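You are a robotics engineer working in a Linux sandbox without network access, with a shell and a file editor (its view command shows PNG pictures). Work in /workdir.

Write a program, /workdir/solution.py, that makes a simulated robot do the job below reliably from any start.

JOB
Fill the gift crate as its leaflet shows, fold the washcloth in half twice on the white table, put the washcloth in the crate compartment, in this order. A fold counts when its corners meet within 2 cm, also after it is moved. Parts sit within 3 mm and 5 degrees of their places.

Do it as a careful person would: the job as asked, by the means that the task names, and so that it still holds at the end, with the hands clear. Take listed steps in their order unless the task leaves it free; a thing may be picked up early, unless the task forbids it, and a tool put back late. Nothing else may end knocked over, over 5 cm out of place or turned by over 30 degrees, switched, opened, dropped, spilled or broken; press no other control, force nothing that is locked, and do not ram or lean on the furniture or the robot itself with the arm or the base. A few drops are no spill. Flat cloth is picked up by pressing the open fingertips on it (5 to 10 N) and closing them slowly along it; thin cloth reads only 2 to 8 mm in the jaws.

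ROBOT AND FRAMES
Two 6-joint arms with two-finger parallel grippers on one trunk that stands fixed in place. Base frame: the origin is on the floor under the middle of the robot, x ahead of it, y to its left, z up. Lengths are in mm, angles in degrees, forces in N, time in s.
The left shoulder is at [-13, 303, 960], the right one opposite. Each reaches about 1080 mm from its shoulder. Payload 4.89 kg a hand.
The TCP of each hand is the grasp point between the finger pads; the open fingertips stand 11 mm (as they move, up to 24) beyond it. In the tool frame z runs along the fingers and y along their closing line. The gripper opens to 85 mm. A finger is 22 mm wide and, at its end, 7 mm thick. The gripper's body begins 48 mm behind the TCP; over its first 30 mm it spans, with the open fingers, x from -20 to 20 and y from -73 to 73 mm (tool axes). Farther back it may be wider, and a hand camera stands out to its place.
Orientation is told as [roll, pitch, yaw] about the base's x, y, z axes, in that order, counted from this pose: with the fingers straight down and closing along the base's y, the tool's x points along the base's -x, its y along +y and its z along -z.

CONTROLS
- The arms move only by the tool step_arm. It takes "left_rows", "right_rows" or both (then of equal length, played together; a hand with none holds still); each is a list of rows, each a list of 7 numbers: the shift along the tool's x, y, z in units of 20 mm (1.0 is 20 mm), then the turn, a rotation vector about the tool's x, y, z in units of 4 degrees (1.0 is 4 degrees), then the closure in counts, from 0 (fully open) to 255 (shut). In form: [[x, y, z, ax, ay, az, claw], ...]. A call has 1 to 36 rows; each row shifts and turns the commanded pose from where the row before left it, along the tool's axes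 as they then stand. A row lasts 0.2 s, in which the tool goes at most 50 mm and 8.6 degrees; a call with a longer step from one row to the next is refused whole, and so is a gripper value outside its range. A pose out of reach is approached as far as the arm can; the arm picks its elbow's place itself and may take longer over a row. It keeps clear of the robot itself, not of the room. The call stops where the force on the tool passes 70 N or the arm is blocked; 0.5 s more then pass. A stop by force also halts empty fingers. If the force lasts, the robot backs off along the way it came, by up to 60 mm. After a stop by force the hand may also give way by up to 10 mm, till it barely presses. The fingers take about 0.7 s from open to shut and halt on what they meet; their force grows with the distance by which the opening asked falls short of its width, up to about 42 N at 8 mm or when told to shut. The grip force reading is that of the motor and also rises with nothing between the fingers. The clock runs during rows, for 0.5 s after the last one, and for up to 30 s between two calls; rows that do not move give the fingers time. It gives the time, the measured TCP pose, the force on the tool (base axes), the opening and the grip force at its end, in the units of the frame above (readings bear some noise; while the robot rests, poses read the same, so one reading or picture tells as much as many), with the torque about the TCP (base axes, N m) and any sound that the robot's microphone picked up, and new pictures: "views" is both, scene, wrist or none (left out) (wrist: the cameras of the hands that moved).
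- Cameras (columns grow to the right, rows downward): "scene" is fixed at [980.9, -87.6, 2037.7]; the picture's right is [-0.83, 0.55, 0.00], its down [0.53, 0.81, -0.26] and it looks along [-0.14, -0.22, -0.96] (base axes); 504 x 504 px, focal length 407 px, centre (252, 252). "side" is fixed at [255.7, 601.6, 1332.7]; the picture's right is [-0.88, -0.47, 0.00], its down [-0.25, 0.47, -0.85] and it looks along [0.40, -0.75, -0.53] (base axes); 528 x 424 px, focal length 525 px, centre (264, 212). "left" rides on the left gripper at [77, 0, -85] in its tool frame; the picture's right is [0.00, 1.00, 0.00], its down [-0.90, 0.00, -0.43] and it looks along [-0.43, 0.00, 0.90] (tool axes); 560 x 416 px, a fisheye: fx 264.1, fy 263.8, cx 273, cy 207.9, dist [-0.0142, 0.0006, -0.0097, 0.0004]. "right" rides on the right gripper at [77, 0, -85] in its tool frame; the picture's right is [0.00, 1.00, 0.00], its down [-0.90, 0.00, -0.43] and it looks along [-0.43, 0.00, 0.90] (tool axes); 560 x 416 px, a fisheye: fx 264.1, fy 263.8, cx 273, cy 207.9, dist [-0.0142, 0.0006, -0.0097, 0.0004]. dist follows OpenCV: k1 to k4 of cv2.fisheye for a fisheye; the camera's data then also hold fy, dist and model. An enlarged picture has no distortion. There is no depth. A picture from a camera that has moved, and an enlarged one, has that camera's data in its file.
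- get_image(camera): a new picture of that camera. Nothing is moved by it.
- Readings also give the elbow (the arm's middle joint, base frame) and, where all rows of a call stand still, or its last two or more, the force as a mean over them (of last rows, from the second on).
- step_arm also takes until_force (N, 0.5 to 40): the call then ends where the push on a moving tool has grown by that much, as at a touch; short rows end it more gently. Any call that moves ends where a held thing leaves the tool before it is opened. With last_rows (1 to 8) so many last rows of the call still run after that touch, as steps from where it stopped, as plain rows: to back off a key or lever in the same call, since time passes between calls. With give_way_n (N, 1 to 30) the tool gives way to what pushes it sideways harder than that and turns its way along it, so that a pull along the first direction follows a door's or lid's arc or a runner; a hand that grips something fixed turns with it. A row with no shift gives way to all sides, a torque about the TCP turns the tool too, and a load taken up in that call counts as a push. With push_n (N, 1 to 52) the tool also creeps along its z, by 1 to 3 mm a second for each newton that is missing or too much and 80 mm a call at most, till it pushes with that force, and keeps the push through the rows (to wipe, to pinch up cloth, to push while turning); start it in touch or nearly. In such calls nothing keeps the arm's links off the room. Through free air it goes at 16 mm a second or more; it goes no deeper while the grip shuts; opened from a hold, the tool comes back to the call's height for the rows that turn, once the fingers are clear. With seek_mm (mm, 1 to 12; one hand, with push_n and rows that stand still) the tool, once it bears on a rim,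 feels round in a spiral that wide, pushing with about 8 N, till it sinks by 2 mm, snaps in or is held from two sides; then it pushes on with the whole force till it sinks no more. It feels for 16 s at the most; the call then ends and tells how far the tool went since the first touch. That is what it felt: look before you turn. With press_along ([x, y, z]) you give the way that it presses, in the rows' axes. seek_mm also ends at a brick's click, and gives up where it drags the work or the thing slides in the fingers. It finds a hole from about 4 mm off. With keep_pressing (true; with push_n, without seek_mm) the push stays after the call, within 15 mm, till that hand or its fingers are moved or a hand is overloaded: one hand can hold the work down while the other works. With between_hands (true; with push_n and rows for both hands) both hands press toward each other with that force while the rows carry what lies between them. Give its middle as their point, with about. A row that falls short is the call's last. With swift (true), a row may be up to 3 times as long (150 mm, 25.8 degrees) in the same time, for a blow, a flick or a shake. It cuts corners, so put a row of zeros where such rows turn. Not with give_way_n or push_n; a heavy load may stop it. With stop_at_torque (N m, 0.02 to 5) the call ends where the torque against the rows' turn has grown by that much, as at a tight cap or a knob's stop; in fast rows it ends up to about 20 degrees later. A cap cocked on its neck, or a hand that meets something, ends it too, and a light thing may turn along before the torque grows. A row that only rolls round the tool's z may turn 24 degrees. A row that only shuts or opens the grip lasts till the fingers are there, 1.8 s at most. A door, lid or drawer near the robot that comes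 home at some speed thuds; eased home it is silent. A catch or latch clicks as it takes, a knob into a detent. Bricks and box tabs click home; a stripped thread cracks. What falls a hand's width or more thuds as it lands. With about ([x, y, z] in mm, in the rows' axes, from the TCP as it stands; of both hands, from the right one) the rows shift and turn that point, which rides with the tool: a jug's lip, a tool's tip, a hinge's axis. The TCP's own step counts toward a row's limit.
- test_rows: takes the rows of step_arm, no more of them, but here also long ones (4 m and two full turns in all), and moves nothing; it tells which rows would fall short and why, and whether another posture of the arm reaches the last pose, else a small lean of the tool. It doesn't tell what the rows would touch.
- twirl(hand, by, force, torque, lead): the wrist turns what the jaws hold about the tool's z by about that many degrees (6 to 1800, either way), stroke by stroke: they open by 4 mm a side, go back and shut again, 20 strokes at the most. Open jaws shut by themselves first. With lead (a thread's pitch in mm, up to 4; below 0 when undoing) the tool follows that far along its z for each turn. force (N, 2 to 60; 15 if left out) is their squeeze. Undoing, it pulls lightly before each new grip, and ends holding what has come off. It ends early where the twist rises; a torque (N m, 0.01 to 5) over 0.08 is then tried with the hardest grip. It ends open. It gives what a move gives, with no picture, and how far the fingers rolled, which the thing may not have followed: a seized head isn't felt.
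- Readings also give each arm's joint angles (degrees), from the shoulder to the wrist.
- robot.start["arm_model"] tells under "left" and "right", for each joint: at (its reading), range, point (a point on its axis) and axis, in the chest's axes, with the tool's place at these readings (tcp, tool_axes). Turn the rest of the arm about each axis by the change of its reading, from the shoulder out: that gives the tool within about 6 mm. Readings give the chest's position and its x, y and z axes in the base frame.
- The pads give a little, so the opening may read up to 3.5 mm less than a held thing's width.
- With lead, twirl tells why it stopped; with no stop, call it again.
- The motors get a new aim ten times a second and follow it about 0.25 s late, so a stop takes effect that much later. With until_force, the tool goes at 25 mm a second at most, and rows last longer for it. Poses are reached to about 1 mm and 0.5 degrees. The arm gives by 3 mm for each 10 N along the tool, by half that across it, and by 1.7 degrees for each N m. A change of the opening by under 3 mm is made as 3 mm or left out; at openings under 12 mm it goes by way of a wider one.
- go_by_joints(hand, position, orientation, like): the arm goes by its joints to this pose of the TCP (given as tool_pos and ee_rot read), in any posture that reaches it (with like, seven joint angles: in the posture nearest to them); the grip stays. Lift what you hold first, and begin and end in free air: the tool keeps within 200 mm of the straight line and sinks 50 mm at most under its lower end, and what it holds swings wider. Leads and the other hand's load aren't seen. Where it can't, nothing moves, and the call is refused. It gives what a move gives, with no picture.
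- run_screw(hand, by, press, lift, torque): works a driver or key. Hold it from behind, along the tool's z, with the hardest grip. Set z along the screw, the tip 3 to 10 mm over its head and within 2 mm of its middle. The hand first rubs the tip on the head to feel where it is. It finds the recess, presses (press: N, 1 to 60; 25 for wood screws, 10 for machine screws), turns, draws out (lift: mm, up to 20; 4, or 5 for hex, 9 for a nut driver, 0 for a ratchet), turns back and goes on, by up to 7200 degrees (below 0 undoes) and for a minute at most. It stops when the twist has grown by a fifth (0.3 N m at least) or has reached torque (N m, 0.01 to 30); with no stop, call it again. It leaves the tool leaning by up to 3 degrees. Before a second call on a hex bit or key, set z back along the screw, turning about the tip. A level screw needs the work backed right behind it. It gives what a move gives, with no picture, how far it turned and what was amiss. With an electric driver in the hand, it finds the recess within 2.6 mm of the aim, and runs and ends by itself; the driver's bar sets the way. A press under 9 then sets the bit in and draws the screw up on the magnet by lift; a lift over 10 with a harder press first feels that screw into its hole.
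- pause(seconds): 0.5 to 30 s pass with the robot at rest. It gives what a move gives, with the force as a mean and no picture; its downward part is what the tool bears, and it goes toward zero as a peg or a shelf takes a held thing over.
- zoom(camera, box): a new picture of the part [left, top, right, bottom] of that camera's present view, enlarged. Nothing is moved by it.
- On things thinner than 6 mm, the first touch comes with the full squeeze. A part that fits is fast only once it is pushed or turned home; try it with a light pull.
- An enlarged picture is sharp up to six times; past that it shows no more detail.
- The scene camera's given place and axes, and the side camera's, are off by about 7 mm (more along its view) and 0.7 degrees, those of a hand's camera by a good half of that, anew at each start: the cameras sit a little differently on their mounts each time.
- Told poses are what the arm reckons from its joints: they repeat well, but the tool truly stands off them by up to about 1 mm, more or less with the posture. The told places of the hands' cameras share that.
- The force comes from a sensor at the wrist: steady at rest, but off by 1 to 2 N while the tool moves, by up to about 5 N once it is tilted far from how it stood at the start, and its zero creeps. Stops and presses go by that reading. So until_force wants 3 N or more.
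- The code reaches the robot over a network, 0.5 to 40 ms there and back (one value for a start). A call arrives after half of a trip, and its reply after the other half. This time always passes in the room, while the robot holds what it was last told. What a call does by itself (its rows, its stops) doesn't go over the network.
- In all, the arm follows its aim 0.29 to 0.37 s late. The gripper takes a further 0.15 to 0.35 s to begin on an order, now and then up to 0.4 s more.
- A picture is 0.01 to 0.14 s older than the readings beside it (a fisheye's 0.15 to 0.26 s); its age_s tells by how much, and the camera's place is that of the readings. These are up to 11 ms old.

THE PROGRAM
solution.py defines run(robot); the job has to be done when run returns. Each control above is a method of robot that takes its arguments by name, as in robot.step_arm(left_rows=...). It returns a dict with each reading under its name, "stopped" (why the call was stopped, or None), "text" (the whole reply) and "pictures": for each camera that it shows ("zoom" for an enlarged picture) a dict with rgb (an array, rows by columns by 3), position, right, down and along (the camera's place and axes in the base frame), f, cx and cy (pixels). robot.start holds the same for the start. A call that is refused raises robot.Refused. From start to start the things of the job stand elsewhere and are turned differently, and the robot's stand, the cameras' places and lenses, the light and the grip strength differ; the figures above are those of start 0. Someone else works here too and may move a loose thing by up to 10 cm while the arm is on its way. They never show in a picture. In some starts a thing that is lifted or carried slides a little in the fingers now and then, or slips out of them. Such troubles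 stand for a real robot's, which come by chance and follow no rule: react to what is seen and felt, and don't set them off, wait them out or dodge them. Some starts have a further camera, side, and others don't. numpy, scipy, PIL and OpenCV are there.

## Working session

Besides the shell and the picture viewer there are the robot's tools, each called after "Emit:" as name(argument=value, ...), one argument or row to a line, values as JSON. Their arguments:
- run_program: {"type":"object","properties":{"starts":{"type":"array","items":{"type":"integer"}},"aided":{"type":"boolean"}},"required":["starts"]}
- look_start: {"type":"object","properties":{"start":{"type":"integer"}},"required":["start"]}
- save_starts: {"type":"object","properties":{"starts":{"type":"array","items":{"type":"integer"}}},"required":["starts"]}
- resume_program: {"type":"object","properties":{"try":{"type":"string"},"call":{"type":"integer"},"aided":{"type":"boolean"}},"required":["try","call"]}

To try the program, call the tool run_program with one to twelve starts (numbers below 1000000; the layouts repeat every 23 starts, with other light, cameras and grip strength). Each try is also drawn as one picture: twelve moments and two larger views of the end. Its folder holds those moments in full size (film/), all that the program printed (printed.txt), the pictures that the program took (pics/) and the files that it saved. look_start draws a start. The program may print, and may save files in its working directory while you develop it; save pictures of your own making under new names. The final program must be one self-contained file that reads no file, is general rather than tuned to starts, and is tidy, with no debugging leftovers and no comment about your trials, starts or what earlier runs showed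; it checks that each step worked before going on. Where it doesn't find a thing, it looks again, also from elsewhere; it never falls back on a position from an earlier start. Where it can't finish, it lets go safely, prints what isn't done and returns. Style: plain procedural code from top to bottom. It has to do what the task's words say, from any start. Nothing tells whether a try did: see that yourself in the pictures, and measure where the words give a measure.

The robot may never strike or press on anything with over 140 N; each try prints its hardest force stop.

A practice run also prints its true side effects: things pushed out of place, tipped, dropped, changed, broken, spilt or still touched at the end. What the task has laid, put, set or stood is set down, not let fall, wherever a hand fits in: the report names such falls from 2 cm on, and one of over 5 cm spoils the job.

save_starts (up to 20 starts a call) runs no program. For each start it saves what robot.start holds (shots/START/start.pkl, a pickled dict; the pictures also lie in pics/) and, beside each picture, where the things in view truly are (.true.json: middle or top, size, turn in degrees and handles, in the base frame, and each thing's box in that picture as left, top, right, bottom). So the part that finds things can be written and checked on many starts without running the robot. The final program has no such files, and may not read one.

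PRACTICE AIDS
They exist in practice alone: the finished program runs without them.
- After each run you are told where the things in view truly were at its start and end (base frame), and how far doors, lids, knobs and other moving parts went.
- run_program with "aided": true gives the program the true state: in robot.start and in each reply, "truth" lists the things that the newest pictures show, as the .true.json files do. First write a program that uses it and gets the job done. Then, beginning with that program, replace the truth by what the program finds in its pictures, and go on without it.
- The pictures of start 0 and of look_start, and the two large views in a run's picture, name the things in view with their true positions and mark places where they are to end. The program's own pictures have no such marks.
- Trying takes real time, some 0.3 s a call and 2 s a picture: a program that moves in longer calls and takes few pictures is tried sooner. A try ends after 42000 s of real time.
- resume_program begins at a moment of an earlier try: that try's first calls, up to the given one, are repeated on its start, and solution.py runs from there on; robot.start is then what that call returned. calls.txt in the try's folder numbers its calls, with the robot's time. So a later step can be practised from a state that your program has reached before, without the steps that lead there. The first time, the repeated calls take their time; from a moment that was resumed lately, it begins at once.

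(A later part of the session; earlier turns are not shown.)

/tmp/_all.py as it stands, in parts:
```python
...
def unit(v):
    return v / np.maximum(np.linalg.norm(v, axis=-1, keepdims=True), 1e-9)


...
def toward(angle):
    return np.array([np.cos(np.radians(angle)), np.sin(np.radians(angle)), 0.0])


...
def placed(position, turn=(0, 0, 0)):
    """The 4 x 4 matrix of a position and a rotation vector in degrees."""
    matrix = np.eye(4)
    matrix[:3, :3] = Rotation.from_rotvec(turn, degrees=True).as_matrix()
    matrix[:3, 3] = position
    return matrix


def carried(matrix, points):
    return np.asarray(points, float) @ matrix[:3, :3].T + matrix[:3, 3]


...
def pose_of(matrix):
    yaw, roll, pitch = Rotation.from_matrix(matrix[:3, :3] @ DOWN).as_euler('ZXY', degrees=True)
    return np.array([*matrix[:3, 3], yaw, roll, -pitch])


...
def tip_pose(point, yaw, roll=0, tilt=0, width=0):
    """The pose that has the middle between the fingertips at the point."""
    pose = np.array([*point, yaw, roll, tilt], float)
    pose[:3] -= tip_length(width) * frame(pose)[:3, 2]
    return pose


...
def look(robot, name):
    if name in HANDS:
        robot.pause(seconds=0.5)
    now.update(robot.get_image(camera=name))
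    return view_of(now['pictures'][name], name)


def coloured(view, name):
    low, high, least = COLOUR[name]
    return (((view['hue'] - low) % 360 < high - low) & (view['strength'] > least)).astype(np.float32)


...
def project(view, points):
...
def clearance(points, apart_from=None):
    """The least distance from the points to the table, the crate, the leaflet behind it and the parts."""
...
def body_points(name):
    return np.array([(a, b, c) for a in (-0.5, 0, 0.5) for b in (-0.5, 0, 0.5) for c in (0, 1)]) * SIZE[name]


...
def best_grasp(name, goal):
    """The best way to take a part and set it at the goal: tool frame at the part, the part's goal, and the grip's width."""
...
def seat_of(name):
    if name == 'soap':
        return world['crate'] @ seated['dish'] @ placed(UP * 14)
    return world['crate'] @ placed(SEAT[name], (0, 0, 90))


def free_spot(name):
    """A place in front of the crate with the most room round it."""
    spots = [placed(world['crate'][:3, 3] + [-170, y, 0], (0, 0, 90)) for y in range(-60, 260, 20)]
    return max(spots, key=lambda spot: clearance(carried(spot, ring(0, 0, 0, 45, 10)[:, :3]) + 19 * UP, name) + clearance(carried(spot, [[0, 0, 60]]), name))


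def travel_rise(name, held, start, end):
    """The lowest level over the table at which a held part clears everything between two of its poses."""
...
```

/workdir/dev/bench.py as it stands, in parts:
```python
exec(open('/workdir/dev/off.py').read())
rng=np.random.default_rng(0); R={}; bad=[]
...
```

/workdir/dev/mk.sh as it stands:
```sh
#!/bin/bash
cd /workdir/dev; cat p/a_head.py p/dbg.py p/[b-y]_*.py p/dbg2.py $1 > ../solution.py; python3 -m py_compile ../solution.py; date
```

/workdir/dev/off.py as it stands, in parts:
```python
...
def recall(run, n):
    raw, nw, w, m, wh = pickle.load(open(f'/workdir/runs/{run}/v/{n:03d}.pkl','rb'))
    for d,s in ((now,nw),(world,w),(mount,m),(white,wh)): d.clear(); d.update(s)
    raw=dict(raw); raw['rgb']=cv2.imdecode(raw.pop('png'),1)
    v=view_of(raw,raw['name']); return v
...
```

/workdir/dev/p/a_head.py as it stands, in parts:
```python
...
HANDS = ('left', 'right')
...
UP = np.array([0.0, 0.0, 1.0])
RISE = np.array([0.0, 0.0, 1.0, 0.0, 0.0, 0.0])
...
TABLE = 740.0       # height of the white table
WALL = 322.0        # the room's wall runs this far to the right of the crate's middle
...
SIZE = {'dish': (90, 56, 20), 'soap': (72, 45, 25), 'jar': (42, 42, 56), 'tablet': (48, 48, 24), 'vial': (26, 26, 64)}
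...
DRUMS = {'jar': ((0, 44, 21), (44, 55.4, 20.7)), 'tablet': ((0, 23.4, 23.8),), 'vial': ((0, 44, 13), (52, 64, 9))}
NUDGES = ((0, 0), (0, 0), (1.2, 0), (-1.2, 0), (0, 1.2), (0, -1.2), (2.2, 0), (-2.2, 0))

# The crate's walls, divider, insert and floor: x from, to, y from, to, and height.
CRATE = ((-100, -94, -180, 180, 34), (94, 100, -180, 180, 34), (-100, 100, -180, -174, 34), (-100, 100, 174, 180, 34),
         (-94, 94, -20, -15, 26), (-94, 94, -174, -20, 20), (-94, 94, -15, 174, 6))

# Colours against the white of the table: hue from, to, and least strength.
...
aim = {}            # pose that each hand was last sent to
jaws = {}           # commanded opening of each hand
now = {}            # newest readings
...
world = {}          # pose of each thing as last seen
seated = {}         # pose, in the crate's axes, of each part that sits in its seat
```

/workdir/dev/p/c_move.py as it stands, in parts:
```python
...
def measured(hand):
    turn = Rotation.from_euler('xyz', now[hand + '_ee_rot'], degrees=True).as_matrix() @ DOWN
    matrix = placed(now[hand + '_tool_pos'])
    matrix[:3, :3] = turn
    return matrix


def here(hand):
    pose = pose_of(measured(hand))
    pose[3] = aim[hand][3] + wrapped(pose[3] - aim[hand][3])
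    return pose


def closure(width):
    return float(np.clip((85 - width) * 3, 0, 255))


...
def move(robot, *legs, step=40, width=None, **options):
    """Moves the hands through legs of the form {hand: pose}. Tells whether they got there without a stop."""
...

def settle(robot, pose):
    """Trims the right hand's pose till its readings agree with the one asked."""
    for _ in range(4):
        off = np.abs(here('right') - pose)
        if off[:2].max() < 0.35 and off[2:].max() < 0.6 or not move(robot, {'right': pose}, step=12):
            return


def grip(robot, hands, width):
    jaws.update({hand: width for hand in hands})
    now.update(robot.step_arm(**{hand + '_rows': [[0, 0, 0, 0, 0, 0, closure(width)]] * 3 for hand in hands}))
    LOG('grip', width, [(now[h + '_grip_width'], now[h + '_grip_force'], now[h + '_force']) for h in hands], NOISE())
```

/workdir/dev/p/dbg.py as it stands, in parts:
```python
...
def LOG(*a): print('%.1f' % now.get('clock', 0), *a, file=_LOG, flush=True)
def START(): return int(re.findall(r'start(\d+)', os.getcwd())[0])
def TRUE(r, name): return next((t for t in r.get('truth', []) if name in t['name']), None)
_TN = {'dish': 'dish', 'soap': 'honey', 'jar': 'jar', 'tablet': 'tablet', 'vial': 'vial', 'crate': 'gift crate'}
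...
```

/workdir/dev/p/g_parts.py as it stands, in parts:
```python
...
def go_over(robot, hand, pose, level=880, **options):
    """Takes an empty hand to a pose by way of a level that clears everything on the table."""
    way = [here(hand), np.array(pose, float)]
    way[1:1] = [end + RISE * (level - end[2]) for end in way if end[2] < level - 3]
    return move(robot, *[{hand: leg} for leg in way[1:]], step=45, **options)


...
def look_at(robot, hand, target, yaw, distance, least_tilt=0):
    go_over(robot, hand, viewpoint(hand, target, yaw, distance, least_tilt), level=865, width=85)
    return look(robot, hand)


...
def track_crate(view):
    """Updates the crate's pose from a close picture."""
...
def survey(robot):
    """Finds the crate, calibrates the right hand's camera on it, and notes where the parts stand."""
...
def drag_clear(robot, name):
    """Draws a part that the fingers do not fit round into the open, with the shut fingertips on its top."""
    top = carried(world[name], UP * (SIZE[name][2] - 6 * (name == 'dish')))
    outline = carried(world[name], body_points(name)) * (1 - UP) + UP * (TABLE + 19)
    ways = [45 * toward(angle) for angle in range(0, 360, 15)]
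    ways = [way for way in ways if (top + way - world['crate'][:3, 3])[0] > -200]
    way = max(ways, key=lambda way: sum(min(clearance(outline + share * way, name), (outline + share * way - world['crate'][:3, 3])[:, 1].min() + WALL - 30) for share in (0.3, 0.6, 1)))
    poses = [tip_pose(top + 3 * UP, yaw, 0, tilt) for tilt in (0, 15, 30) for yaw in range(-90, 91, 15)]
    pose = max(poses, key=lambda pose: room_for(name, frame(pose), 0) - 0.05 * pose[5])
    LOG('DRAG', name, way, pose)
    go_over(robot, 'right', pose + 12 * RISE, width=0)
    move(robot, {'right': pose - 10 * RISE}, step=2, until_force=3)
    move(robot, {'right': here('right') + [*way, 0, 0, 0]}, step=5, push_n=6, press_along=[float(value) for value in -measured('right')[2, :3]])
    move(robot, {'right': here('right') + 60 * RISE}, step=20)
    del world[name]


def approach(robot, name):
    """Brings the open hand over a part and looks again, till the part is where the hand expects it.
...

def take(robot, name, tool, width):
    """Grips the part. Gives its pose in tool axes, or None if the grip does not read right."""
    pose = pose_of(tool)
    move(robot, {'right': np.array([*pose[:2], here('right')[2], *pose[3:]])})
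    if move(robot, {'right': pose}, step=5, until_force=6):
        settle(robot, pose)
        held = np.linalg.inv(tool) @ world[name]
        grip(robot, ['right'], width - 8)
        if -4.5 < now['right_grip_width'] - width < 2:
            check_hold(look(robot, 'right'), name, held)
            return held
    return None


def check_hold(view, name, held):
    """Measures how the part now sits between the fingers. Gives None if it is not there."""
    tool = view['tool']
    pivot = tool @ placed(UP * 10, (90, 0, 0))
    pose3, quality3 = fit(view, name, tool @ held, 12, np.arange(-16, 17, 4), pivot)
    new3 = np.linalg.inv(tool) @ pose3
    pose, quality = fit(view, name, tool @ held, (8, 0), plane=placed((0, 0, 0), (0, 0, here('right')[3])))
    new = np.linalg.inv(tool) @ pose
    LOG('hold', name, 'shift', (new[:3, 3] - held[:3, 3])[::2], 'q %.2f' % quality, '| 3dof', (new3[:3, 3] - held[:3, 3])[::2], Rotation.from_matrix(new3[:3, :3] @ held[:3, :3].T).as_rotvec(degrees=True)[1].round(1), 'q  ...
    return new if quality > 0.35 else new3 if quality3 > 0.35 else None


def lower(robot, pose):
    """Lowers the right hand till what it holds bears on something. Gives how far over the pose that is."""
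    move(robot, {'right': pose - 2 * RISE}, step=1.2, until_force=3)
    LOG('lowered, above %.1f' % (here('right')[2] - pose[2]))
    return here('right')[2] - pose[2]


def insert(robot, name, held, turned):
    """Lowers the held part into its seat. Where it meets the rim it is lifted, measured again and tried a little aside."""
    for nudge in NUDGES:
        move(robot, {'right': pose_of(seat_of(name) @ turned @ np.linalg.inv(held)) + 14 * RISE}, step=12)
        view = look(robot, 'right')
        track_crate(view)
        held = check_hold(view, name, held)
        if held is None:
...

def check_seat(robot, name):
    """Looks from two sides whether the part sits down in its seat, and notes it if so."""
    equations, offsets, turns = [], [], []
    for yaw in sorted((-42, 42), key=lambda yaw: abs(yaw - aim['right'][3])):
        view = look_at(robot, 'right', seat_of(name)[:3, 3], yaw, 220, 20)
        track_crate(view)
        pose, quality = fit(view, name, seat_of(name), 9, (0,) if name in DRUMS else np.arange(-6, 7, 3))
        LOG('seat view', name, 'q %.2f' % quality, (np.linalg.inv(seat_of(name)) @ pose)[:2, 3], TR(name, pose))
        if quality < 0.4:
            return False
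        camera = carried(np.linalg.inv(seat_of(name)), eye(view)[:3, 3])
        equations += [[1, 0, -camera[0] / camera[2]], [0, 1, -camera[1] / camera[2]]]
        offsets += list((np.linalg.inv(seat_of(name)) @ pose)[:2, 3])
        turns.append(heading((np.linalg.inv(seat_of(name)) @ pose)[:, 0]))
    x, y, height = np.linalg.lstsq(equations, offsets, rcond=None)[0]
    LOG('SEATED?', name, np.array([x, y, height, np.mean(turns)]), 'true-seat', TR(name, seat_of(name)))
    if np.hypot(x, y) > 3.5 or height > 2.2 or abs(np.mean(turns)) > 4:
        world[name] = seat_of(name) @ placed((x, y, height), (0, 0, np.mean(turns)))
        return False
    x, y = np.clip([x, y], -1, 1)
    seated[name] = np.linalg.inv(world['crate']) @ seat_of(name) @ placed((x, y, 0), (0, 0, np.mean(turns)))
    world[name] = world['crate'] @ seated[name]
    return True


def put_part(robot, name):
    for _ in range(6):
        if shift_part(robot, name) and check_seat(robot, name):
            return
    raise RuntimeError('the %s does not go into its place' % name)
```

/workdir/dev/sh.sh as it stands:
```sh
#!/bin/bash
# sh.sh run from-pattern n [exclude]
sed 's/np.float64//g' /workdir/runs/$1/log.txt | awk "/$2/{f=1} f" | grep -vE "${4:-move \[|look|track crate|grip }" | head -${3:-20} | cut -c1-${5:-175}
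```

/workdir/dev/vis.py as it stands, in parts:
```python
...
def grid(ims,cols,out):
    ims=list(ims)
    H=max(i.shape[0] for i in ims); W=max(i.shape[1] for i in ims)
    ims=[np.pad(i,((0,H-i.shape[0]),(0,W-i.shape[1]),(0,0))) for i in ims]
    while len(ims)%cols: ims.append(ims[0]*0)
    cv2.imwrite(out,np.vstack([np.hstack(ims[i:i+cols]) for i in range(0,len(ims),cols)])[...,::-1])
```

```bash
cd /workdir/dev; python3 - <<'E'
s=open('p/g_parts.py').read()
a=s.index("def take(robot"); b=s.index("def check_seat(")
s=s[:a]+'''def take(robot, name, tool, width):
    """Grips the part. Tells whether the grip reads right."""
    pose = pose_of(tool)
    move(robot, {'right': np.array([*pose[:2], here('right')[2], *pose[3:]])})
    if not move(robot, {'right': pose}, step=5, until_force=6):
        return False
    move(robot, {'right': pose})
    grip(robot, ['right'], width - 9)
    return holds(width)


def holds(width):
    return -5 < now['right_grip_width'] - width < 3


def lower(robot, pose):
    """Lowers the right hand till what it holds bears on something. Gives how far over the pose that is."""
    if move(robot, {'right': pose + 18 * RISE}, step=5, until_force=5):
        move(robot, {'right': pose + 15 * RISE})
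        move(robot, {'right': pose - 2 * RISE}, step=1.5, until_force=3)
    LOG('lowered, above %.1f' % (here('right')[2] - pose[2]))
    return here('right')[2] - pose[2]


def feel_in(robot, pose, idle):
    """Slides a part that bears on the rim in a widening spiral under a light push, till it sinks."""
    rim = here('right')[2]
    down = [float(value) for value in -measured('right')[2, :3]]
    if MODE == 2:
        now.update(robot.step_arm(right_rows=[[0, 0, 0, 0, 0, 0, closure(jaws['right'])]] * 4, push_n=8, seek_mm=5, press_along=down))
        LOG('SEEK', now['stopped'], 'above %.1f' % (here('right')[2] - pose[2]))
        return here('right')[2] - pose[2]
    for turns in np.arange(0, 4, 0.5):
        level = here('right')[2]
        legs = [{'right': np.array([*(pose[:3] + (0.8 + each) * toward(360 * each))[:2], level, *pose[3:]])} for each in turns + np.arange(0.1, 0.55, 0.1)]
        move(robot, *legs, step=0.7, push_n=max(1, (3, 5)[MODE] + idle), press_along=down)
        if here('right')[2] < rim - 4 or now['stopped']:
            break
    LOG('FELT', turns, 'above %.1f' % (here('right')[2] - pose[2]))
    return here('right')[2] - pose[2]


def shift_part(robot, name):
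    """Takes the part once and sets it down. Tells whether it was taken to its seat."""
    tool, spin, width, stopover = approach(robot, name)
    held = np.linalg.inv(tool) @ world[name]
    turned = placed((0, 0, 0), (0, 0, spin)) @ np.linalg.inv(held)
    holding = take(robot, name, tool, width)
    if holding:
        lifted, over = travel_rise(name, held, here('right'), pose_of((seat_of(name) if stopover is None else stopover) @ turned))
        holding = move(robot, {'right': lifted}, {'right': over}, step=22) and holds(width)
    del world[name]
    if holding and stopover is None:
        track_crate(look(robot, 'right'))
        pose, idle = pose_of(seat_of(name) @ turned), now['right_force'][2]
        pose[:3] += OFFSET * toward(np.random.default_rng().uniform(0, 360))
        if lower(robot, pose) > 2.5 and holds(width):
            feel_in(robot, pose, idle)
    elif holding:
        lower(robot, pose_of(stopover @ turned))
        world[name] = stopover
    grip(robot, ['right'], min(max(width + 7, jaws['right']), 85))
    move(robot, {'right': here('right') + RISE * max(20, 850 - here('right')[2])}, step=20)
    return holding and stopover is None


'''+s[b:]
s=s.replace("height > 2.2","height > 3")
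# drag: choose a way after which the part can be taken
a=s.index("    outline = carried(world[name], body_points(name))"); b=s.index("    poses = [tip_pose(top")
s=s[:a]+'''    start, outline = world[name], carried(world[name], body_points(name)) * (1 - UP) + UP * (TABLE + 19)

    def merit(way):
        world[name] = placed(way) @ start
        front, right = (outline + way - world['crate'][:3, 3])[:, :2].min(0)
        room = min(min(clearance(outline + share * way, name) for share in (0.25, 0.5, 0.75, 1)), front + 240, right + WALL - 15)
        return min(room, 15) + 30 * (room > 0 and best_grasp(name, free_spot(name)) is not None) - 0.05 * (way[0] + np.linalg.norm(way))

    way = max((length * toward(angle) for length in (40, 80, 120) for angle in range(0, 360, 30)), key=merit)
    world[name] = start
'''+s[b:]
open('p/g_parts.py','w').write(s)
s=open('p/c_move.py').read()
a=s.index("def settle("); b=s.index("def grip(")
open('p/c_move.py','w').write(s[:a]+s[b:])
s=open('p/a_head.py').read()
s=s.replace("NUDGES = ((0, 0), (0, 0), (1.2, 0), (-1.2, 0), (0, 1.2), (0, -1.2), (2.2, 0), (-2.2, 0))\n\n","\n").replace("\n\n\n# The crate's","\n\n# The crate's")
open('p/a_head.py','w').write(s)
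E
cat > x3.py <<'E'
MODE = START() % 3
OFFSET = 1.8
def run(robot):
    now.update(robot.start); aim.update({h: pose_of(measured(h)) for h in HANDS}); jaws.update(left=85, right=85)
    go_over(robot, 'left', np.array([480, 220, 1080, 0, 0, 0.0]))
    rng = np.random.default_rng(START())
    try:
        survey(robot)
        for name in SIZE: put_part(robot, name)
    except RuntimeError as e:
        print('FAILED', e); LOG('FAILED', e)
    for name in list(seated)[::-1]:
        try: tool, spin, width, _ = approach(robot, name)
        except RuntimeError: continue
        held = np.linalg.inv(tool) @ world[name]
        if not take(robot, name, tool, width):
            grip(robot, ['right'], width + 7); continue
        del seated[name]
        start = here('right'); way = np.array([*(rng.uniform(0, 1) * 150 * toward(rng.uniform(120, 230))), 0, 0, 0])
        lifted, over = travel_rise(name, held, start, start + way)
        move(robot, {'right': lifted}, {'right': over}, step=22)
        spot_ = carried(measured('right') @ held, [0, 0, 0]) * (1 - UP) + UP * (TABLE + 25)
        move(robot, {'right': over + [*(-30 * unit(way[:3])), 0, 0, 0]}, step=8, width=min(width + 8, 85))
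        del world[name]
        LOG('DROP', name, spot_)
        for yaw, tilt in ((-42, 20), (0, 0), (42, 20)):
            track_crate(look_at(robot, 'right', spot_, yaw, 240, tilt))
        t = TRUE(now, _TN[name]); LOG('DROPPED', name, t)
        if t: world[name] = placed(np.array(t['centre']) - UP * SIZE[name][2] / 2, (0, 0, t['yaw']))
E
./mk.sh x3.py
```

```text
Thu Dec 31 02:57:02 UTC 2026
```

Emit:
run_program(
  starts=[23,24,25,26,27,28,29,30,31,32,33,34],
  aided=true,
)

```text
start 23: the program ran to its end; ended at 377 s after 215 calls; force stops 0; side effects: none; picture: runs/013_start23/film.png
truly, at the start (base frame, mm): bamboo soap dish middle [684.0, -185.0, 750.0], turned 104.0 degrees; honey soap middle [850.0, -731.0, 752.0], turned -32.0 degrees; bath salts jar middle [703.0, -341.0, 768.0], turned 4.0 degrees; pink bath tablet middle [732.0, -722.0, 752.0], turned -116.0 degrees; bath oil vial middle [708.0, -474.0, 772.0], turned 135.0 degrees; washcloth middle [859.0, -31.0, 758.0], its own corners [[918.0, 10.0, 743.0], [956.0, -85.0, 743.0], [727.0, -36.0, 743.0], [871.0, 104.0, 743.0]], 36% lying open; white table top [980.0, -272.0, 740.0], turned -90.0 degrees; crate compartment top [875.0, -388.0, 746.0], turned -90.0 degrees
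truly, at the end (base frame, mm): bamboo soap dish middle [844.0, -538.0, 762.0], turned 88.0 degrees; honey soap middle [813.0, -513.0, 784.0], turned -92.0 degrees; bath salts jar middle [927.0, -531.0, 779.0], turned -151.0 degrees; pink bath tablet middle [930.0, -599.0, 764.0], turned -68.0 degrees; bath oil vial middle [748.0, -627.0, 772.0], turned -151.0 degrees; washcloth middle [859.0, -31.0, 758.0], its own corners [[918.0, 10.0, 743.0], [956.0, -85.0, 743.0], [727.0, -36.0, 743.0], [871.0, 104.0, 743.0]], 36% lying open; white table top [980.0, -272.0, 740.0], turned -90.0 degrees; crate compartment top [890.0, -386.0, 746.0], turned -92.0 degrees; gift crate middle [887.0, -466.0, 757.0], turned -92.0 degrees; batch card middle [790.0, 390.0, 890.0], turned -87.0 degrees; gift set leaflet middle [1169.0, -301.0, 873.0], turned -84.0 degrees

start 24: the program ran to its end; ended at 245 s after 175 calls; force stops 0; side effects: none; picture: runs/013_start24/film.png
truly, at the start (base frame, mm): bamboo soap dish middle [736.0, -215.0, 750.0], turned -86.0 degrees; honey soap middle [703.0, -386.0, 752.0], turned -83.0 degrees; bath salts jar middle [862.0, -731.0, 768.0], turned 65.0 degrees; pink bath tablet middle [744.0, -728.0, 752.0], turned 180.0 degrees; bath oil vial middle [688.0, -492.0, 772.0], turned 118.0 degrees; washcloth middle [779.0, 17.0, 756.0], its own corners [[854.0, 31.0, 745.0], [850.0, -79.0, 743.0], [650.0, 73.0, 743.0], [846.0, 132.0, 744.0]], 39% lying open; white table top [980.0, -272.0, 740.0], turned -90.0 degrees; crate compartment top [875.0, -388.0, 746.0], turned -90.0 degrees; gift crate middle [875.0, -467.0, 757.0], turned -90.0 degrees
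truly, at the end (base frame, mm): bamboo soap dish middle [833.0, -541.0, 762.0], turned 90.0 degrees; honey soap middle [793.0, -529.0, 786.0], turned -88.0 degrees; bath salts jar middle [824.0, -727.0, 761.0], turned 114.0 degrees; pink bath tablet middle [744.0, -728.0, 752.0], turned 180.0 degrees; bath oil vial middle [688.0, -492.0, 772.0], turned 118.0 degrees; washcloth middle [779.0, 17.0, 756.0], its own corners [[854.0, 31.0, 745.0], [850.0, -79.0, 743.0], [650.0, 73.0, 743.0], [846.0, 132.0, 744.0]], 39% lying open; white table top [980.0, -272.0, 740.0], turned -90.0 degrees; crate compartment top [874.0, -388.0, 746.0], turned -90.0 degrees; gift crate middle [874.0, -467.0, 757.0], turned -90.0 degrees; batch card middle [790.0, 390.0, 890.0], turned -87.0 degrees; gift set leaflet middle [1152.0, -361.0, 873.0], turned -84.0 degrees
FAILED the jar cannot be reached

start 25: the program ran to its end; ended at 332 s after 212 calls; force stops 0; side effects: none; picture: runs/013_start25/film.png
truly, at the start (base frame, mm): bamboo soap dish middle [779.0, -6.0, 750.0], turned 65.0 degrees; honey soap middle [695.0, -178.0, 752.0], turned -125.0 degrees; bath salts jar middle [666.0, -364.0, 768.0], turned 46.0 degrees; pink bath tablet middle [660.0, -441.0, 752.0], turned -105.0 degrees; bath oil vial middle [741.0, -455.0, 772.0], turned 100.0 degrees; washcloth middle [834.0, 189.0, 758.0], its own corners [[918.0, 191.0, 750.0], [907.0, 99.0, 743.0], [715.0, 240.0, 743.0], [897.0, 303.0, 744.0]], 35% lying open; white table top [980.0, -72.0, 740.0], turned -90.0 degrees; crate compartment top [875.0, -188.0, 746.0], turned -90.0 degrees; gift crate middle [875.0, -267.0, 757.0], turned -90.0 degrees
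truly, at the end (base frame, mm): bamboo soap dish middle [829.0, -335.0, 769.0], turned 88.0 degrees; honey soap middle [713.0, -405.0, 752.0], turned -97.0 degrees; bath salts jar middle [923.0, -328.0, 780.0], turned 39.0 degrees; pink bath tablet middle [903.0, -392.0, 771.0], turned -134.0 degrees; bath oil vial middle [828.0, -422.0, 779.0], turned 156.0 degrees; washcloth middle [834.0, 189.0, 758.0], its own corners [[918.0, 191.0, 750.0], [907.0, 99.0, 743.0], [715.0, 240.0, 743.0], [897.0, 303.0, 744.0]], 35% lying open; white table top [980.0, -72.0, 740.0], turned -90.0 degrees; crate compartment top [878.0, -189.0, 746.0], turned -90.0 degrees; gift crate middle [878.0, -268.0, 757.0], turned -90.0 degrees; gift set leaflet middle [1103.0, -200.0, 873.0], turned -93.0 degrees

start 26: the program ran to its end; ended at 403 s after 224 calls; force stops 0; side effects: none; picture: runs/013_start26/film.png
truly, at the start (base frame, mm): bamboo soap dish middle [696.0, -9.0, 750.0], turned -51.0 degrees; honey soap middle [706.0, -205.0, 752.0], turned 1.0 degrees; bath salts jar middle [701.0, -286.0, 768.0], turned -41.0 degrees; pink bath tablet middle [784.0, -519.0, 752.0], turned -50.0 degrees; bath oil vial middle [723.0, -437.0, 772.0], turned 60.0 degrees; washcloth middle [840.0, 161.0, 756.0], its own corners [[928.0, 138.0, 743.0], [894.0, 48.0, 743.0], [711.0, 232.0, 743.0], [927.0, 267.0, 743.0]], 43% lying open; white table top [980.0, -72.0, 740.0], turned -90.0 degrees; crate compartment top [875.0, -188.0, 746.0], turned -90.0 degrees
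truly, at the end (base frame, mm): bamboo soap dish middle [841.0, -337.0, 762.0], turned -92.0 degrees; honey soap middle [748.0, -275.0, 762.0], turned 89.0 degrees; bath salts jar middle [708.0, -323.0, 768.0], turned -153.0 degrees; pink bath tablet middle [922.0, -400.0, 764.0], turned -44.0 degrees; bath oil vial middle [820.0, -422.0, 772.0], turned -91.0 degrees; washcloth middle [840.0, 161.0, 756.0], its own corners [[928.0, 138.0, 743.0], [894.0, 48.0, 743.0], [711.0, 232.0, 743.0], [927.0, 267.0, 743.0]], 43% lying open; white table top [980.0, -72.0, 740.0], turned -90.0 degrees; crate compartment top [889.0, -186.0, 746.0], turned -93.0 degrees; gift crate middle [884.0, -266.0, 757.0], turned -93.0 degrees; gift set leaflet middle [1150.0, -96.0, 873.0], turned -104.0 degrees

start 27: the program ran to its end; ended at 332 s after 214 calls; force stops 0; side effects: none; picture: runs/013_start27/film.png
truly, at the start (base frame, mm): bamboo soap dish middle [666.0, 27.0, 750.0], turned 88.0 degrees; honey soap middle [707.0, -218.0, 752.0], turned 119.0 degrees; bath salts jar middle [694.0, -532.0, 768.0], turned -173.0 degrees; pink bath tablet middle [710.0, -446.0, 752.0], turned -163.0 degrees; bath oil vial middle [657.0, -352.0, 772.0], turned -169.0 degrees; washcloth middle [802.0, 160.0, 758.0], its own corners [[859.0, 180.0, 743.0], [884.0, 75.0, 743.0], [663.0, 187.0, 744.0], [857.0, 279.0, 744.0]], 40% lying open; white table top [980.0, -72.0, 740.0], turned -90.0 degrees; crate compartment top [875.0, -188.0, 746.0], turned -90.0 degrees
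truly, at the end (base frame, mm): bamboo soap dish middle [832.0, -349.0, 769.0], turned 92.0 degrees; honey soap middle [832.0, -348.0, 785.0], turned 92.0 degrees; bath salts jar middle [834.0, -421.0, 780.0], turned -89.0 degrees; pink bath tablet middle [920.0, -398.0, 768.0], turned 179.0 degrees; bath oil vial middle [711.0, -383.0, 753.0], turned 108.0 degrees; washcloth middle [802.0, 160.0, 758.0], its own corners [[859.0, 180.0, 743.0], [884.0, 75.0, 743.0], [663.0, 187.0, 744.0], [857.0, 279.0, 744.0]], 40% lying open; white table top [980.0, -72.0, 740.0], turned -90.0 degrees; crate compartment top [874.0, -188.0, 746.0], turned -89.0 degrees; gift crate middle [875.0, -267.0, 757.0], turned -89.0 degrees; gift set leaflet middle [1161.0, -159.0, 873.0], turned -96.0 degrees

start 28: the program ran to its end; ended at 317 s after 210 calls; force stops 0; side effects: none; picture: runs/013_start28/film.png
truly, at the start (base frame, mm): bamboo soap dish middle [764.0, -178.0, 750.0], turned -118.0 degrees; honey soap middle [771.0, -320.0, 752.0], turned -83.0 degrees; bath salts jar middle [773.0, -431.0, 768.0], turned 150.0 degrees; pink bath tablet middle [834.0, -576.0, 752.0], turned -141.0 degrees; bath oil vial middle [705.0, -284.0, 772.0], turned 5.0 degrees; washcloth middle [844.0, 84.0, 757.0], its own corners [[926.0, 101.0, 743.0], [926.0, -1.0, 743.0], [718.0, 132.0, 743.0], [895.0, 196.0, 744.0]], 36% lying open; white table top [1030.0, -122.0, 740.0], turned -90.0 degrees; crate compartment top [925.0, -238.0, 746.0], turned -90.0 degrees
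truly, at the end (base frame, mm): bamboo soap dish middle [892.0, -391.0, 762.0], turned -89.0 degrees; honey soap middle [805.0, -459.0, 752.0], turned 82.0 degrees; bath salts jar middle [989.0, -368.0, 778.0], turned 116.0 degrees; pink bath tablet middle [945.0, -382.0, 782.0], turned -108.0 degrees; bath oil vial middle [799.0, -522.0, 772.0], turned -92.0 degrees; washcloth middle [844.0, 84.0, 757.0], its own corners [[926.0, 101.0, 743.0], [926.0, -1.0, 743.0], [718.0, 132.0, 743.0], [895.0, 196.0, 744.0]], 36% lying open; white table top [1030.0, -122.0, 740.0], turned -90.0 degrees; crate compartment top [929.0, -237.0, 746.0], turned -89.0 degrees; gift crate middle [930.0, -317.0, 757.0], turned -89.0 degrees; gift set leaflet middle [1190.0, -287.0, 873.0], turned -86.0 degrees

start 29: the program ran to its end; ended at 328 s after 202 calls; force stops 0; side effects: none; picture: runs/013_start29/film.png
truly, at the start (base frame, mm): bamboo soap dish middle [680.0, -5.0, 750.0], turned 1.0 degrees; honey soap middle [712.0, -303.0, 752.0], turned 154.0 degrees; bath salts jar middle [856.0, -491.0, 768.0], turned -9.0 degrees; pink bath tablet middle [734.0, -497.0, 752.0], turned 13.0 degrees; bath oil vial middle [656.0, -426.0, 772.0], turned 33.0 degrees; washcloth middle [884.0, 158.0, 760.0], its own corners [[962.0, 188.0, 743.0], [973.0, 87.0, 743.0], [755.0, 180.0, 743.0], [905.0, 290.0, 743.0]], 35% lying open; white table top [980.0, -72.0, 740.0], turned -90.0 degrees; crate compartment top [875.0, -188.0, 746.0], turned -90.0 degrees
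truly, at the end (base frame, mm): bamboo soap dish middle [839.0, -349.0, 762.0], turned -91.0 degrees; honey soap middle [799.0, -333.0, 786.0], turned 87.0 degrees; bath salts jar middle [935.0, -368.0, 780.0], turned 30.0 degrees; pink bath tablet middle [886.0, -376.0, 782.0], turned 105.0 degrees; bath oil vial middle [864.0, -428.0, 772.0], turned 85.0 degrees; washcloth middle [884.0, 158.0, 760.0], its own corners [[962.0, 188.0, 743.0], [973.0, 87.0, 743.0], [755.0, 180.0, 743.0], [905.0, 290.0, 743.0]], 35% lying open; white table top [980.0, -72.0, 740.0], turned -90.0 degrees; crate compartment top [880.0, -195.0, 746.0], turned -91.0 degrees; gift crate middle [879.0, -274.0, 757.0], turned -91.0 degrees; gift set leaflet middle [1091.0, -113.0, 873.0], turned -90.0 degrees

start 30: the program ran to its end; ended at 343 s after 209 calls; force stops 0; side effects: none; picture: runs/013_start30/film.png
truly, at the start (base frame, mm): bamboo soap dish middle [710.0, -274.0, 750.0], turned -67.0 degrees; honey soap middle [707.0, -393.0, 752.0], turned 112.0 degrees; bath salts jar middle [705.0, -115.0, 768.0], turned 9.0 degrees; pink bath tablet middle [909.0, -632.0, 752.0], turned -88.0 degrees; bath oil vial middle [679.0, -479.0, 772.0], turned -107.0 degrees; washcloth middle [850.0, 43.0, 757.0], its own corners [[935.0, 75.0, 744.0], [955.0, -14.0, 743.0], [706.0, 34.0, 743.0], [869.0, 176.0, 744.0]], 42% lying open; white table top [980.0, -172.0, 740.0], turned -90.0 degrees; crate compartment top [875.0, -288.0, 746.0], turned -90.0 degrees
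truly, at the end (base frame, mm): bamboo soap dish middle [843.0, -446.0, 762.0], turned 91.0 degrees; honey soap middle [816.0, -413.0, 784.0], turned 84.0 degrees; bath salts jar middle [891.0, -490.0, 780.0], turned 174.0 degrees; pink bath tablet middle [932.0, -502.0, 764.0], turned -93.0 degrees; bath oil vial middle [868.0, -529.0, 772.0], turned 82.0 degrees; washcloth middle [850.0, 43.0, 757.0], its own corners [[935.0, 75.0, 744.0], [955.0, -14.0, 743.0], [706.0, 34.0, 743.0], [869.0, 176.0, 744.0]], 42% lying open; white table top [980.0, -172.0, 740.0], turned -90.0 degrees; crate compartment top [878.0, -292.0, 746.0], turned -88.0 degrees; gift crate middle [881.0, -371.0, 757.0], turned -88.0 degrees; gift set leaflet middle [1148.0, -398.0, 873.0], turned -93.0 degrees

start 31: the program ran to its end; ended at 321 s after 210 calls; force stops 0; side effects: none; picture: runs/013_start31/film.png
truly, at the start (base frame, mm): bamboo soap dish middle [696.0, -109.0, 750.0], turned 131.0 degrees; honey soap middle [775.0, -635.0, 752.0], turned -77.0 degrees; bath salts jar middle [702.0, -294.0, 768.0], turned -76.0 degrees; pink bath tablet middle [715.0, -498.0, 752.0], turned -92.0 degrees; bath oil vial middle [730.0, -439.0, 772.0], turned -80.0 degrees; washcloth middle [835.0, 79.0, 757.0], its own corners [[912.0, 131.0, 746.0], [951.0, 40.0, 743.0], [694.0, 50.0, 743.0], [818.0, 208.0, 744.0]], 39% lying open; white table top [980.0, -172.0, 740.0], turned -90.0 degrees; crate compartment top [875.0, -288.0, 746.0], turned -90.0 degrees; gift crate middle [875.0, -367.0, 757.0], turned -90.0 degrees
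truly, at the end (base frame, mm): bamboo soap dish middle [710.0, -382.0, 763.0], turned 98.0 degrees; honey soap middle [708.0, -376.0, 778.0], turned -82.0 degrees; bath salts jar middle [865.0, -345.0, 774.0], turned -70.0 degrees; pink bath tablet middle [835.0, -518.0, 777.0], turned 155.0 degrees; bath oil vial middle [720.0, -426.0, 753.0], turned 97.0 degrees; washcloth middle [835.0, 79.0, 757.0], its own corners [[912.0, 131.0, 746.0], [951.0, 40.0, 743.0], [694.0, 50.0, 743.0], [818.0, 208.0, 744.0]], 39% lying open; white table top [980.0, -172.0, 740.0], turned -90.0 degrees; crate compartment top [874.0, -285.0, 746.0], turned -90.0 degrees; gift crate middle [874.0, -365.0, 757.0], turned -90.0 degrees

start 32: the program ran to its end; ended at 309 s after 175 calls; force stops 0; side effects: none; picture: runs/013_start32/film.png
truly, at the start (base frame, mm): bamboo soap dish middle [702.0, 44.0, 750.0], turned -117.0 degrees; honey soap middle [708.0, -312.0, 752.0], turned -123.0 degrees; bath salts jar middle [814.0, -505.0, 768.0], turned -148.0 degrees; pink bath tablet middle [689.0, -520.0, 752.0], turned 158.0 degrees; bath oil vial middle [721.0, -440.0, 772.0], turned 78.0 degrees; washcloth middle [865.0, 165.0, 758.0], its own corners [[941.0, 203.0, 743.0], [966.0, 128.0, 751.0], [731.0, 161.0, 744.0], [889.0, 283.0, 744.0]], 35% lying open; white table top [980.0, -72.0, 740.0], turned -90.0 degrees; crate compartment top [875.0, -188.0, 746.0], turned -90.0 degrees; gift crate middle [875.0, -267.0, 757.0], turned -90.0 degrees
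truly, at the end (base frame, mm): bamboo soap dish middle [840.0, -339.0, 762.0], turned 90.0 degrees; honey soap middle [840.0, -339.0, 778.0], turned 91.0 degrees; bath salts jar middle [863.0, -392.0, 804.0], turned -91.0 degrees; pink bath tablet middle [900.0, -358.0, 782.0], turned -51.0 degrees; bath oil vial middle [871.0, -427.0, 772.0], turned 89.0 degrees; washcloth middle [865.0, 165.0, 758.0], its own corners [[941.0, 203.0, 743.0], [966.0, 128.0, 751.0], [731.0, 161.0, 744.0], [889.0, 283.0, 744.0]], 35% lying open; white table top [980.0, -72.0, 740.0], turned -90.0 degrees; crate compartment top [882.0, -187.0, 746.0], turned -91.0 degrees; gift crate middle [881.0, -266.0, 757.0], turned -91.0 degrees; gift set leaflet middle [1170.0, -187.0, 873.0], turned -83.0 degrees

start 33: the program ran to its end; ended at 298 s after 197 calls; force stops 0; side effects: none; picture: runs/013_start33/film.png
truly, at the start (base frame, mm): bamboo soap dish middle [747.0, -119.0, 750.0], turned 70.0 degrees; honey soap middle [697.0, -323.0, 752.0], turned -118.0 degrees; bath salts jar middle [713.0, -663.0, 768.0], turned 114.0 degrees; pink bath tablet middle [681.0, -581.0, 752.0], turned -63.0 degrees; bath oil vial middle [711.0, -514.0, 772.0], turned -73.0 degrees; washcloth middle [888.0, 36.0, 758.0], its own corners [[974.0, 62.0, 747.0], [992.0, -8.0, 754.0], [752.0, 21.0, 744.0], [916.0, 152.0, 744.0]], 36% lying open; white table top [980.0, -172.0, 740.0], turned -90.0 degrees; crate compartment top [875.0, -288.0, 746.0], turned -90.0 degrees
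truly, at the end (base frame, mm): bamboo soap dish middle [840.0, -439.0, 762.0], turned 91.0 degrees; honey soap middle [736.0, -439.0, 752.0], turned 91.0 degrees; bath salts jar middle [845.0, -325.0, 767.0], turned -10.0 degrees; pink bath tablet middle [791.0, -426.0, 784.0], turned 138.0 degrees; bath oil vial middle [831.0, -518.0, 771.0], turned -83.0 degrees; washcloth middle [888.0, 36.0, 758.0], its own corners [[974.0, 62.0, 747.0], [992.0, -8.0, 754.0], [752.0, 21.0, 744.0], [916.0, 152.0, 744.0]], 36% lying open; white table top [980.0, -172.0, 740.0], turned -90.0 degrees; crate compartment top [877.0, -285.0, 746.0], turned -89.0 degrees; gift crate middle [878.0, -365.0, 757.0], turned -89.0 degrees

start 34: the program ran to its end; ended at 338 s after 227 calls; force stops 0; side effects: none; picture: runs/013_start34/film.png
truly, at the start (base frame, mm): bamboo soap dish middle [712.0, -161.0, 750.0], turned 60.0 degrees; honey soap middle [726.0, -348.0, 752.0], turned 85.0 degrees; bath salts jar middle [710.0, -457.0, 768.0], turned 15.0 degrees; pink bath tablet middle [644.0, -447.0, 752.0], turned 179.0 degrees; bath oil vial middle [720.0, -634.0, 772.0], turned 53.0 degrees; washcloth middle [864.0, 34.0, 757.0], its own corners [[938.0, 84.0, 743.0], [978.0, -5.0, 743.0], [736.0, 22.0, 743.0], [834.0, 168.0, 743.0]], 37% lying open; white table top [980.0, -172.0, 740.0], turned -90.0 degrees; crate compartment top [875.0, -288.0, 746.0], turned -90.0 degrees
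truly, at the end (base frame, mm): bamboo soap dish middle [796.0, -489.0, 779.0], turned -90.0 degrees; honey soap middle [735.0, -524.0, 752.0], turned 89.0 degrees; bath salts jar middle [914.0, -459.0, 780.0], turned 91.0 degrees; pink bath tablet middle [945.0, -502.0, 771.0], turned 40.0 degrees; bath oil vial middle [860.0, -505.0, 791.0], turned 26.0 degrees; washcloth middle [864.0, 34.0, 757.0], its own corners [[938.0, 84.0, 743.0], [978.0, -5.0, 743.0], [736.0, 22.0, 743.0], [834.0, 168.0, 743.0]], 37% lying open; white table top [980.0, -172.0, 740.0], turned -90.0 degrees; crate compartment top [875.0, -288.0, 746.0], turned -89.0 degrees; gift crate middle [875.0, -368.0, 757.0], turned -89.0 degrees
```

```bash
cd /workdir/runs; for k in 24 27 30 33 25 28 31 34 23 26 29 32; do echo -n "$k m$((k%3)): "; sed '/DROP /,$d' 013_start$k/log.txt | grep -E "lowered|grasp .* \(\(|DRAG|FELT|SEEK|SEATED|left the" | sed 's/np.float64//g' | awk '/grasp/{printf " | %s%s", substr($3,1,1), $6} /lowered/{printf " %s", $4} /FELT/{printf " F%s:%s", $3,$5} /SEEK/{printf " S:%s", $NF} /SEATED/{printf " t%s", $NF} /DRAG/{printf " DRAG"} /left the/{printf " SLIP"}' | cut -c1-260; done; /workdir/dev/sh.sh 013_start24 "grasp jar" 8 "" 150; grep -h DROPPED 013_*/log.txt | sed "s/.*DROPPED \([a-z]*\).*'centre': \(\[[^]]*\]\).*'tilt': \([0-9]*\).*/\1 \3/" | sort | awk '{a[$1]=a[$1]" "$2} END{for(k in a) print k, a[k]}'; grep -h DROPPED 013_start28/log.txt | cut -c1-300 | head -3
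```

```text
24 m0:  | d0, 10.0 F0.0:4.3 t0 | s0, 0.1 t0 | j30, SLIP | j15, | j15, | j30, | j15, | j15, | j15, | j15, | j15, | s0,
27 m0:  | d0, 7.4 F0.5:-0.0 t0 | s0, 0.3 t0 | j45, 6.8 F1.0:1.1 t0 | t15, 5.9 F0.5:0.3 t0 | v15, 6.0 F0.0:-0.3 t0 | v15,
30 m0:  | d0, 4.0 F3.5:1.6 t0 | s0, 8.2 F3.5:6.1 t0 | j0, 7.7 F1.0:0.7 t0 | t30, 2.3 t0 | v0, 7.8 F0.5:1.0 t0 | v0,
33 m0:  | d0, | d0, 5.6 F0.5:0.4 t0 | s0, 0.6 t0 | j-45, -0.4 t0 | t15, 5.9 F0.5:0.1 t0 | v0, 6.6 F0.5:0.5 t0 | v0,
25 m1:  | d0, 0.2 t0 | s0, 4.2 F1.5:-0.0 t0 | j0, 0.1 t0 | t15, 6.6 F0.5:-0.2 t0 | v-15, -0.3 t0 | v-15,
28 m1:  | d0, | d0, 7.5 F0.5:0.5 t0 | s0, 5.9 F0.5:0.9 t0 | j15, 6.3 F0.5:-0.5 t0 | t30, 6.8 F1.0:0.7 t0 | v15, 5.1 F0.0:-0.8 t0 | v15,
31 m1:  | d0, 0.3 t0 | s30, 0.0 t0 | j0, 5.7 F0.0:1.6 t0 | t0, 5.1 F0.0:0.5 t0 | v0, 6.6 F0.5:-0.2 t0 | v0,
34 m1:  | d0, 7.2 F1.0:2.2 t0 | s0, SLIP | s0, 5.0 F0.5:0.4 t0 | j0, 0.1 t0 | t0, 5.9 F0.0:0.6 t0 | v30, 7.3 F0.5:0.3 t0 | v0,
23 m2:  | d0, 5.9 S:-1.6 t0 | s-30, | s15, | s15, 3.7 S:-2.7 t0 | j0, 6.3 S:-0.1 t0 | t30, 6.6 S:-0.0 t0 | v0, 0.2 t0 | v0,
26 m2:  | d0, 5.8 S:-1.6 t0 | s0, 5.7 S:-0.8 t0 | j0, 5.4 S:-0.1 t0 | t30, SLIP | t30, 5.9 S:-0.1 t0 | v15, 5.7 S:-0.4 t0 | v-15,
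29 m2:  | d0, | d0, 7.1 S:-0.1 t0 | s0, 4.5 S:-2.7 t0 | j30, 7.0 S:0.5 t0 | t-30, 4.8 S:-0.7 t0 | v-15, 7.1 S:0.5 t0 | v-15,
32 m2:  | d0, 5.9 S:-1.3 t0 | s0, 5.3 S:0.1 t0 | j30, 7.3 S:0.2 t0 | t30, 7.2 S:-0.0 t0 | v-15, 5.6 S:0.1 t0 | v-15,
82.6 grasp jar 10.56532871036666 ((195, 30, (8.765660644011442), (8.999668066355216)),)
87.7 close jar [ 861.1 -732.8  740. ] 106.4 q 0.78 ERR [-0.9 -1.8  0. ]  tilt 0
102.4 spot jar right [ 814.1 -706.3  740. ] -146.5 full 0.46 q 0.36
105.8 spot jar right [ 820.8 -712.4  740. ] 126.0 full 0.43 q 0.39
109.5 spot jar right [ 811.5 -685.5  740. ] -163.2 full 0.74 q 0.72
109.5 grasp jar 12.006789042424959 ((90, 15, (8.707120976069742), (8.999668066355216)),)
114.0 close jar [ 817.9 -698.3  740. ] -163.2 q 0.03 ERR [-6.1 28.7  7. ]  tilt 90
114.0 spot jar right [ 834.2 -732.3  740. ] 122.7 full 0.45 q 0.27
jar  0 0 0 13 180 77 89 90 90 91 91
dish  0 0 0 18 24
tablet  0 0 0 0 0 11 155 180 94 94 94
vial  0 0 0 0 69 90 90 90 90 90 96
soap  0 0 0 0 0 0 0 15 3 4 90
245.6 DROPPED vial {'name': 'bath oil vial', 'centre': [799.0, -522.0, 772.0], 'size': [26.0, 26.0, 64.0], 'yaw': -92.0, 'tilt': 0, 'foot_top_z': [740.0, 804.0]}
270.6 DROPPED tablet {'name': 'pink bath tablet', 'centre': [944.0, -378.0, 782.0], 'size': [48.0, 48.0, 24.0], 'yaw': -99.0, 'tilt': 94, 'foot_top_z': [751.0, 813.0]}
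293.4 DROPPED jar {'name': 'bath salts jar', 'centre': [988.0, -368.0, 778.0], 'size': [42.0, 42.0, 56.0], 'yaw': 116.0, 'tilt': 77, 'foot_top_z': [744.0, 813.0]}
```

```bash
cd /workdir/dev; cat > drops.py <<'E'
exec(open('/workdir/dev/off.py').read())
import re
def cases():
    for f in sorted(glob.glob('/workdir/runs/013_*/log.txt')):
        run=f.split('/')[3]; ns=[]
        for l in open(f):
            if ' look ' in l: ns.append(int(l.split()[2]))
            if ' DROP ' in l: at=np.array(l.split('[')[1].split(']')[0].split(),float)
            if ' DROPPED ' in l and '{' in l: yield run,l.split()[2],ns[-3:],at,eval(l[l.index('{'):])
def crop(v,im,c,s=1,h=70):
    u=((project(v,np.array(c))+.5)*s).astype(int); im=np.pad(im,((200*s,200*s),(200*s,200*s),(0,0))); u+=200*s
    return im[u[1]-h*s:u[1]+h*s,u[0]-h*s:u[0]+h*s]
E
cat > /tmp/t.py <<'E'
exec(open('/workdir/dev/drops.py').read())
ims=[]
for run,n,ns,at,t in sorted(cases(),key=lambda c:c[1]):
    if t['tilt']==0 and n!='dish' or len(ims)>=72: continue
    v=recall(run,ns[1]); im=v['rgb'].copy(); ims.append(crop(v,im,t['centre'])); 
    ims.append(crop(v,np.dstack([coloured(v,n)*255]*3).astype(np.uint8),t['centre']))
grid(ims,12,'/tmp/a.png')
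E
python3 /tmp/t.py
```

```text
(no output)
```

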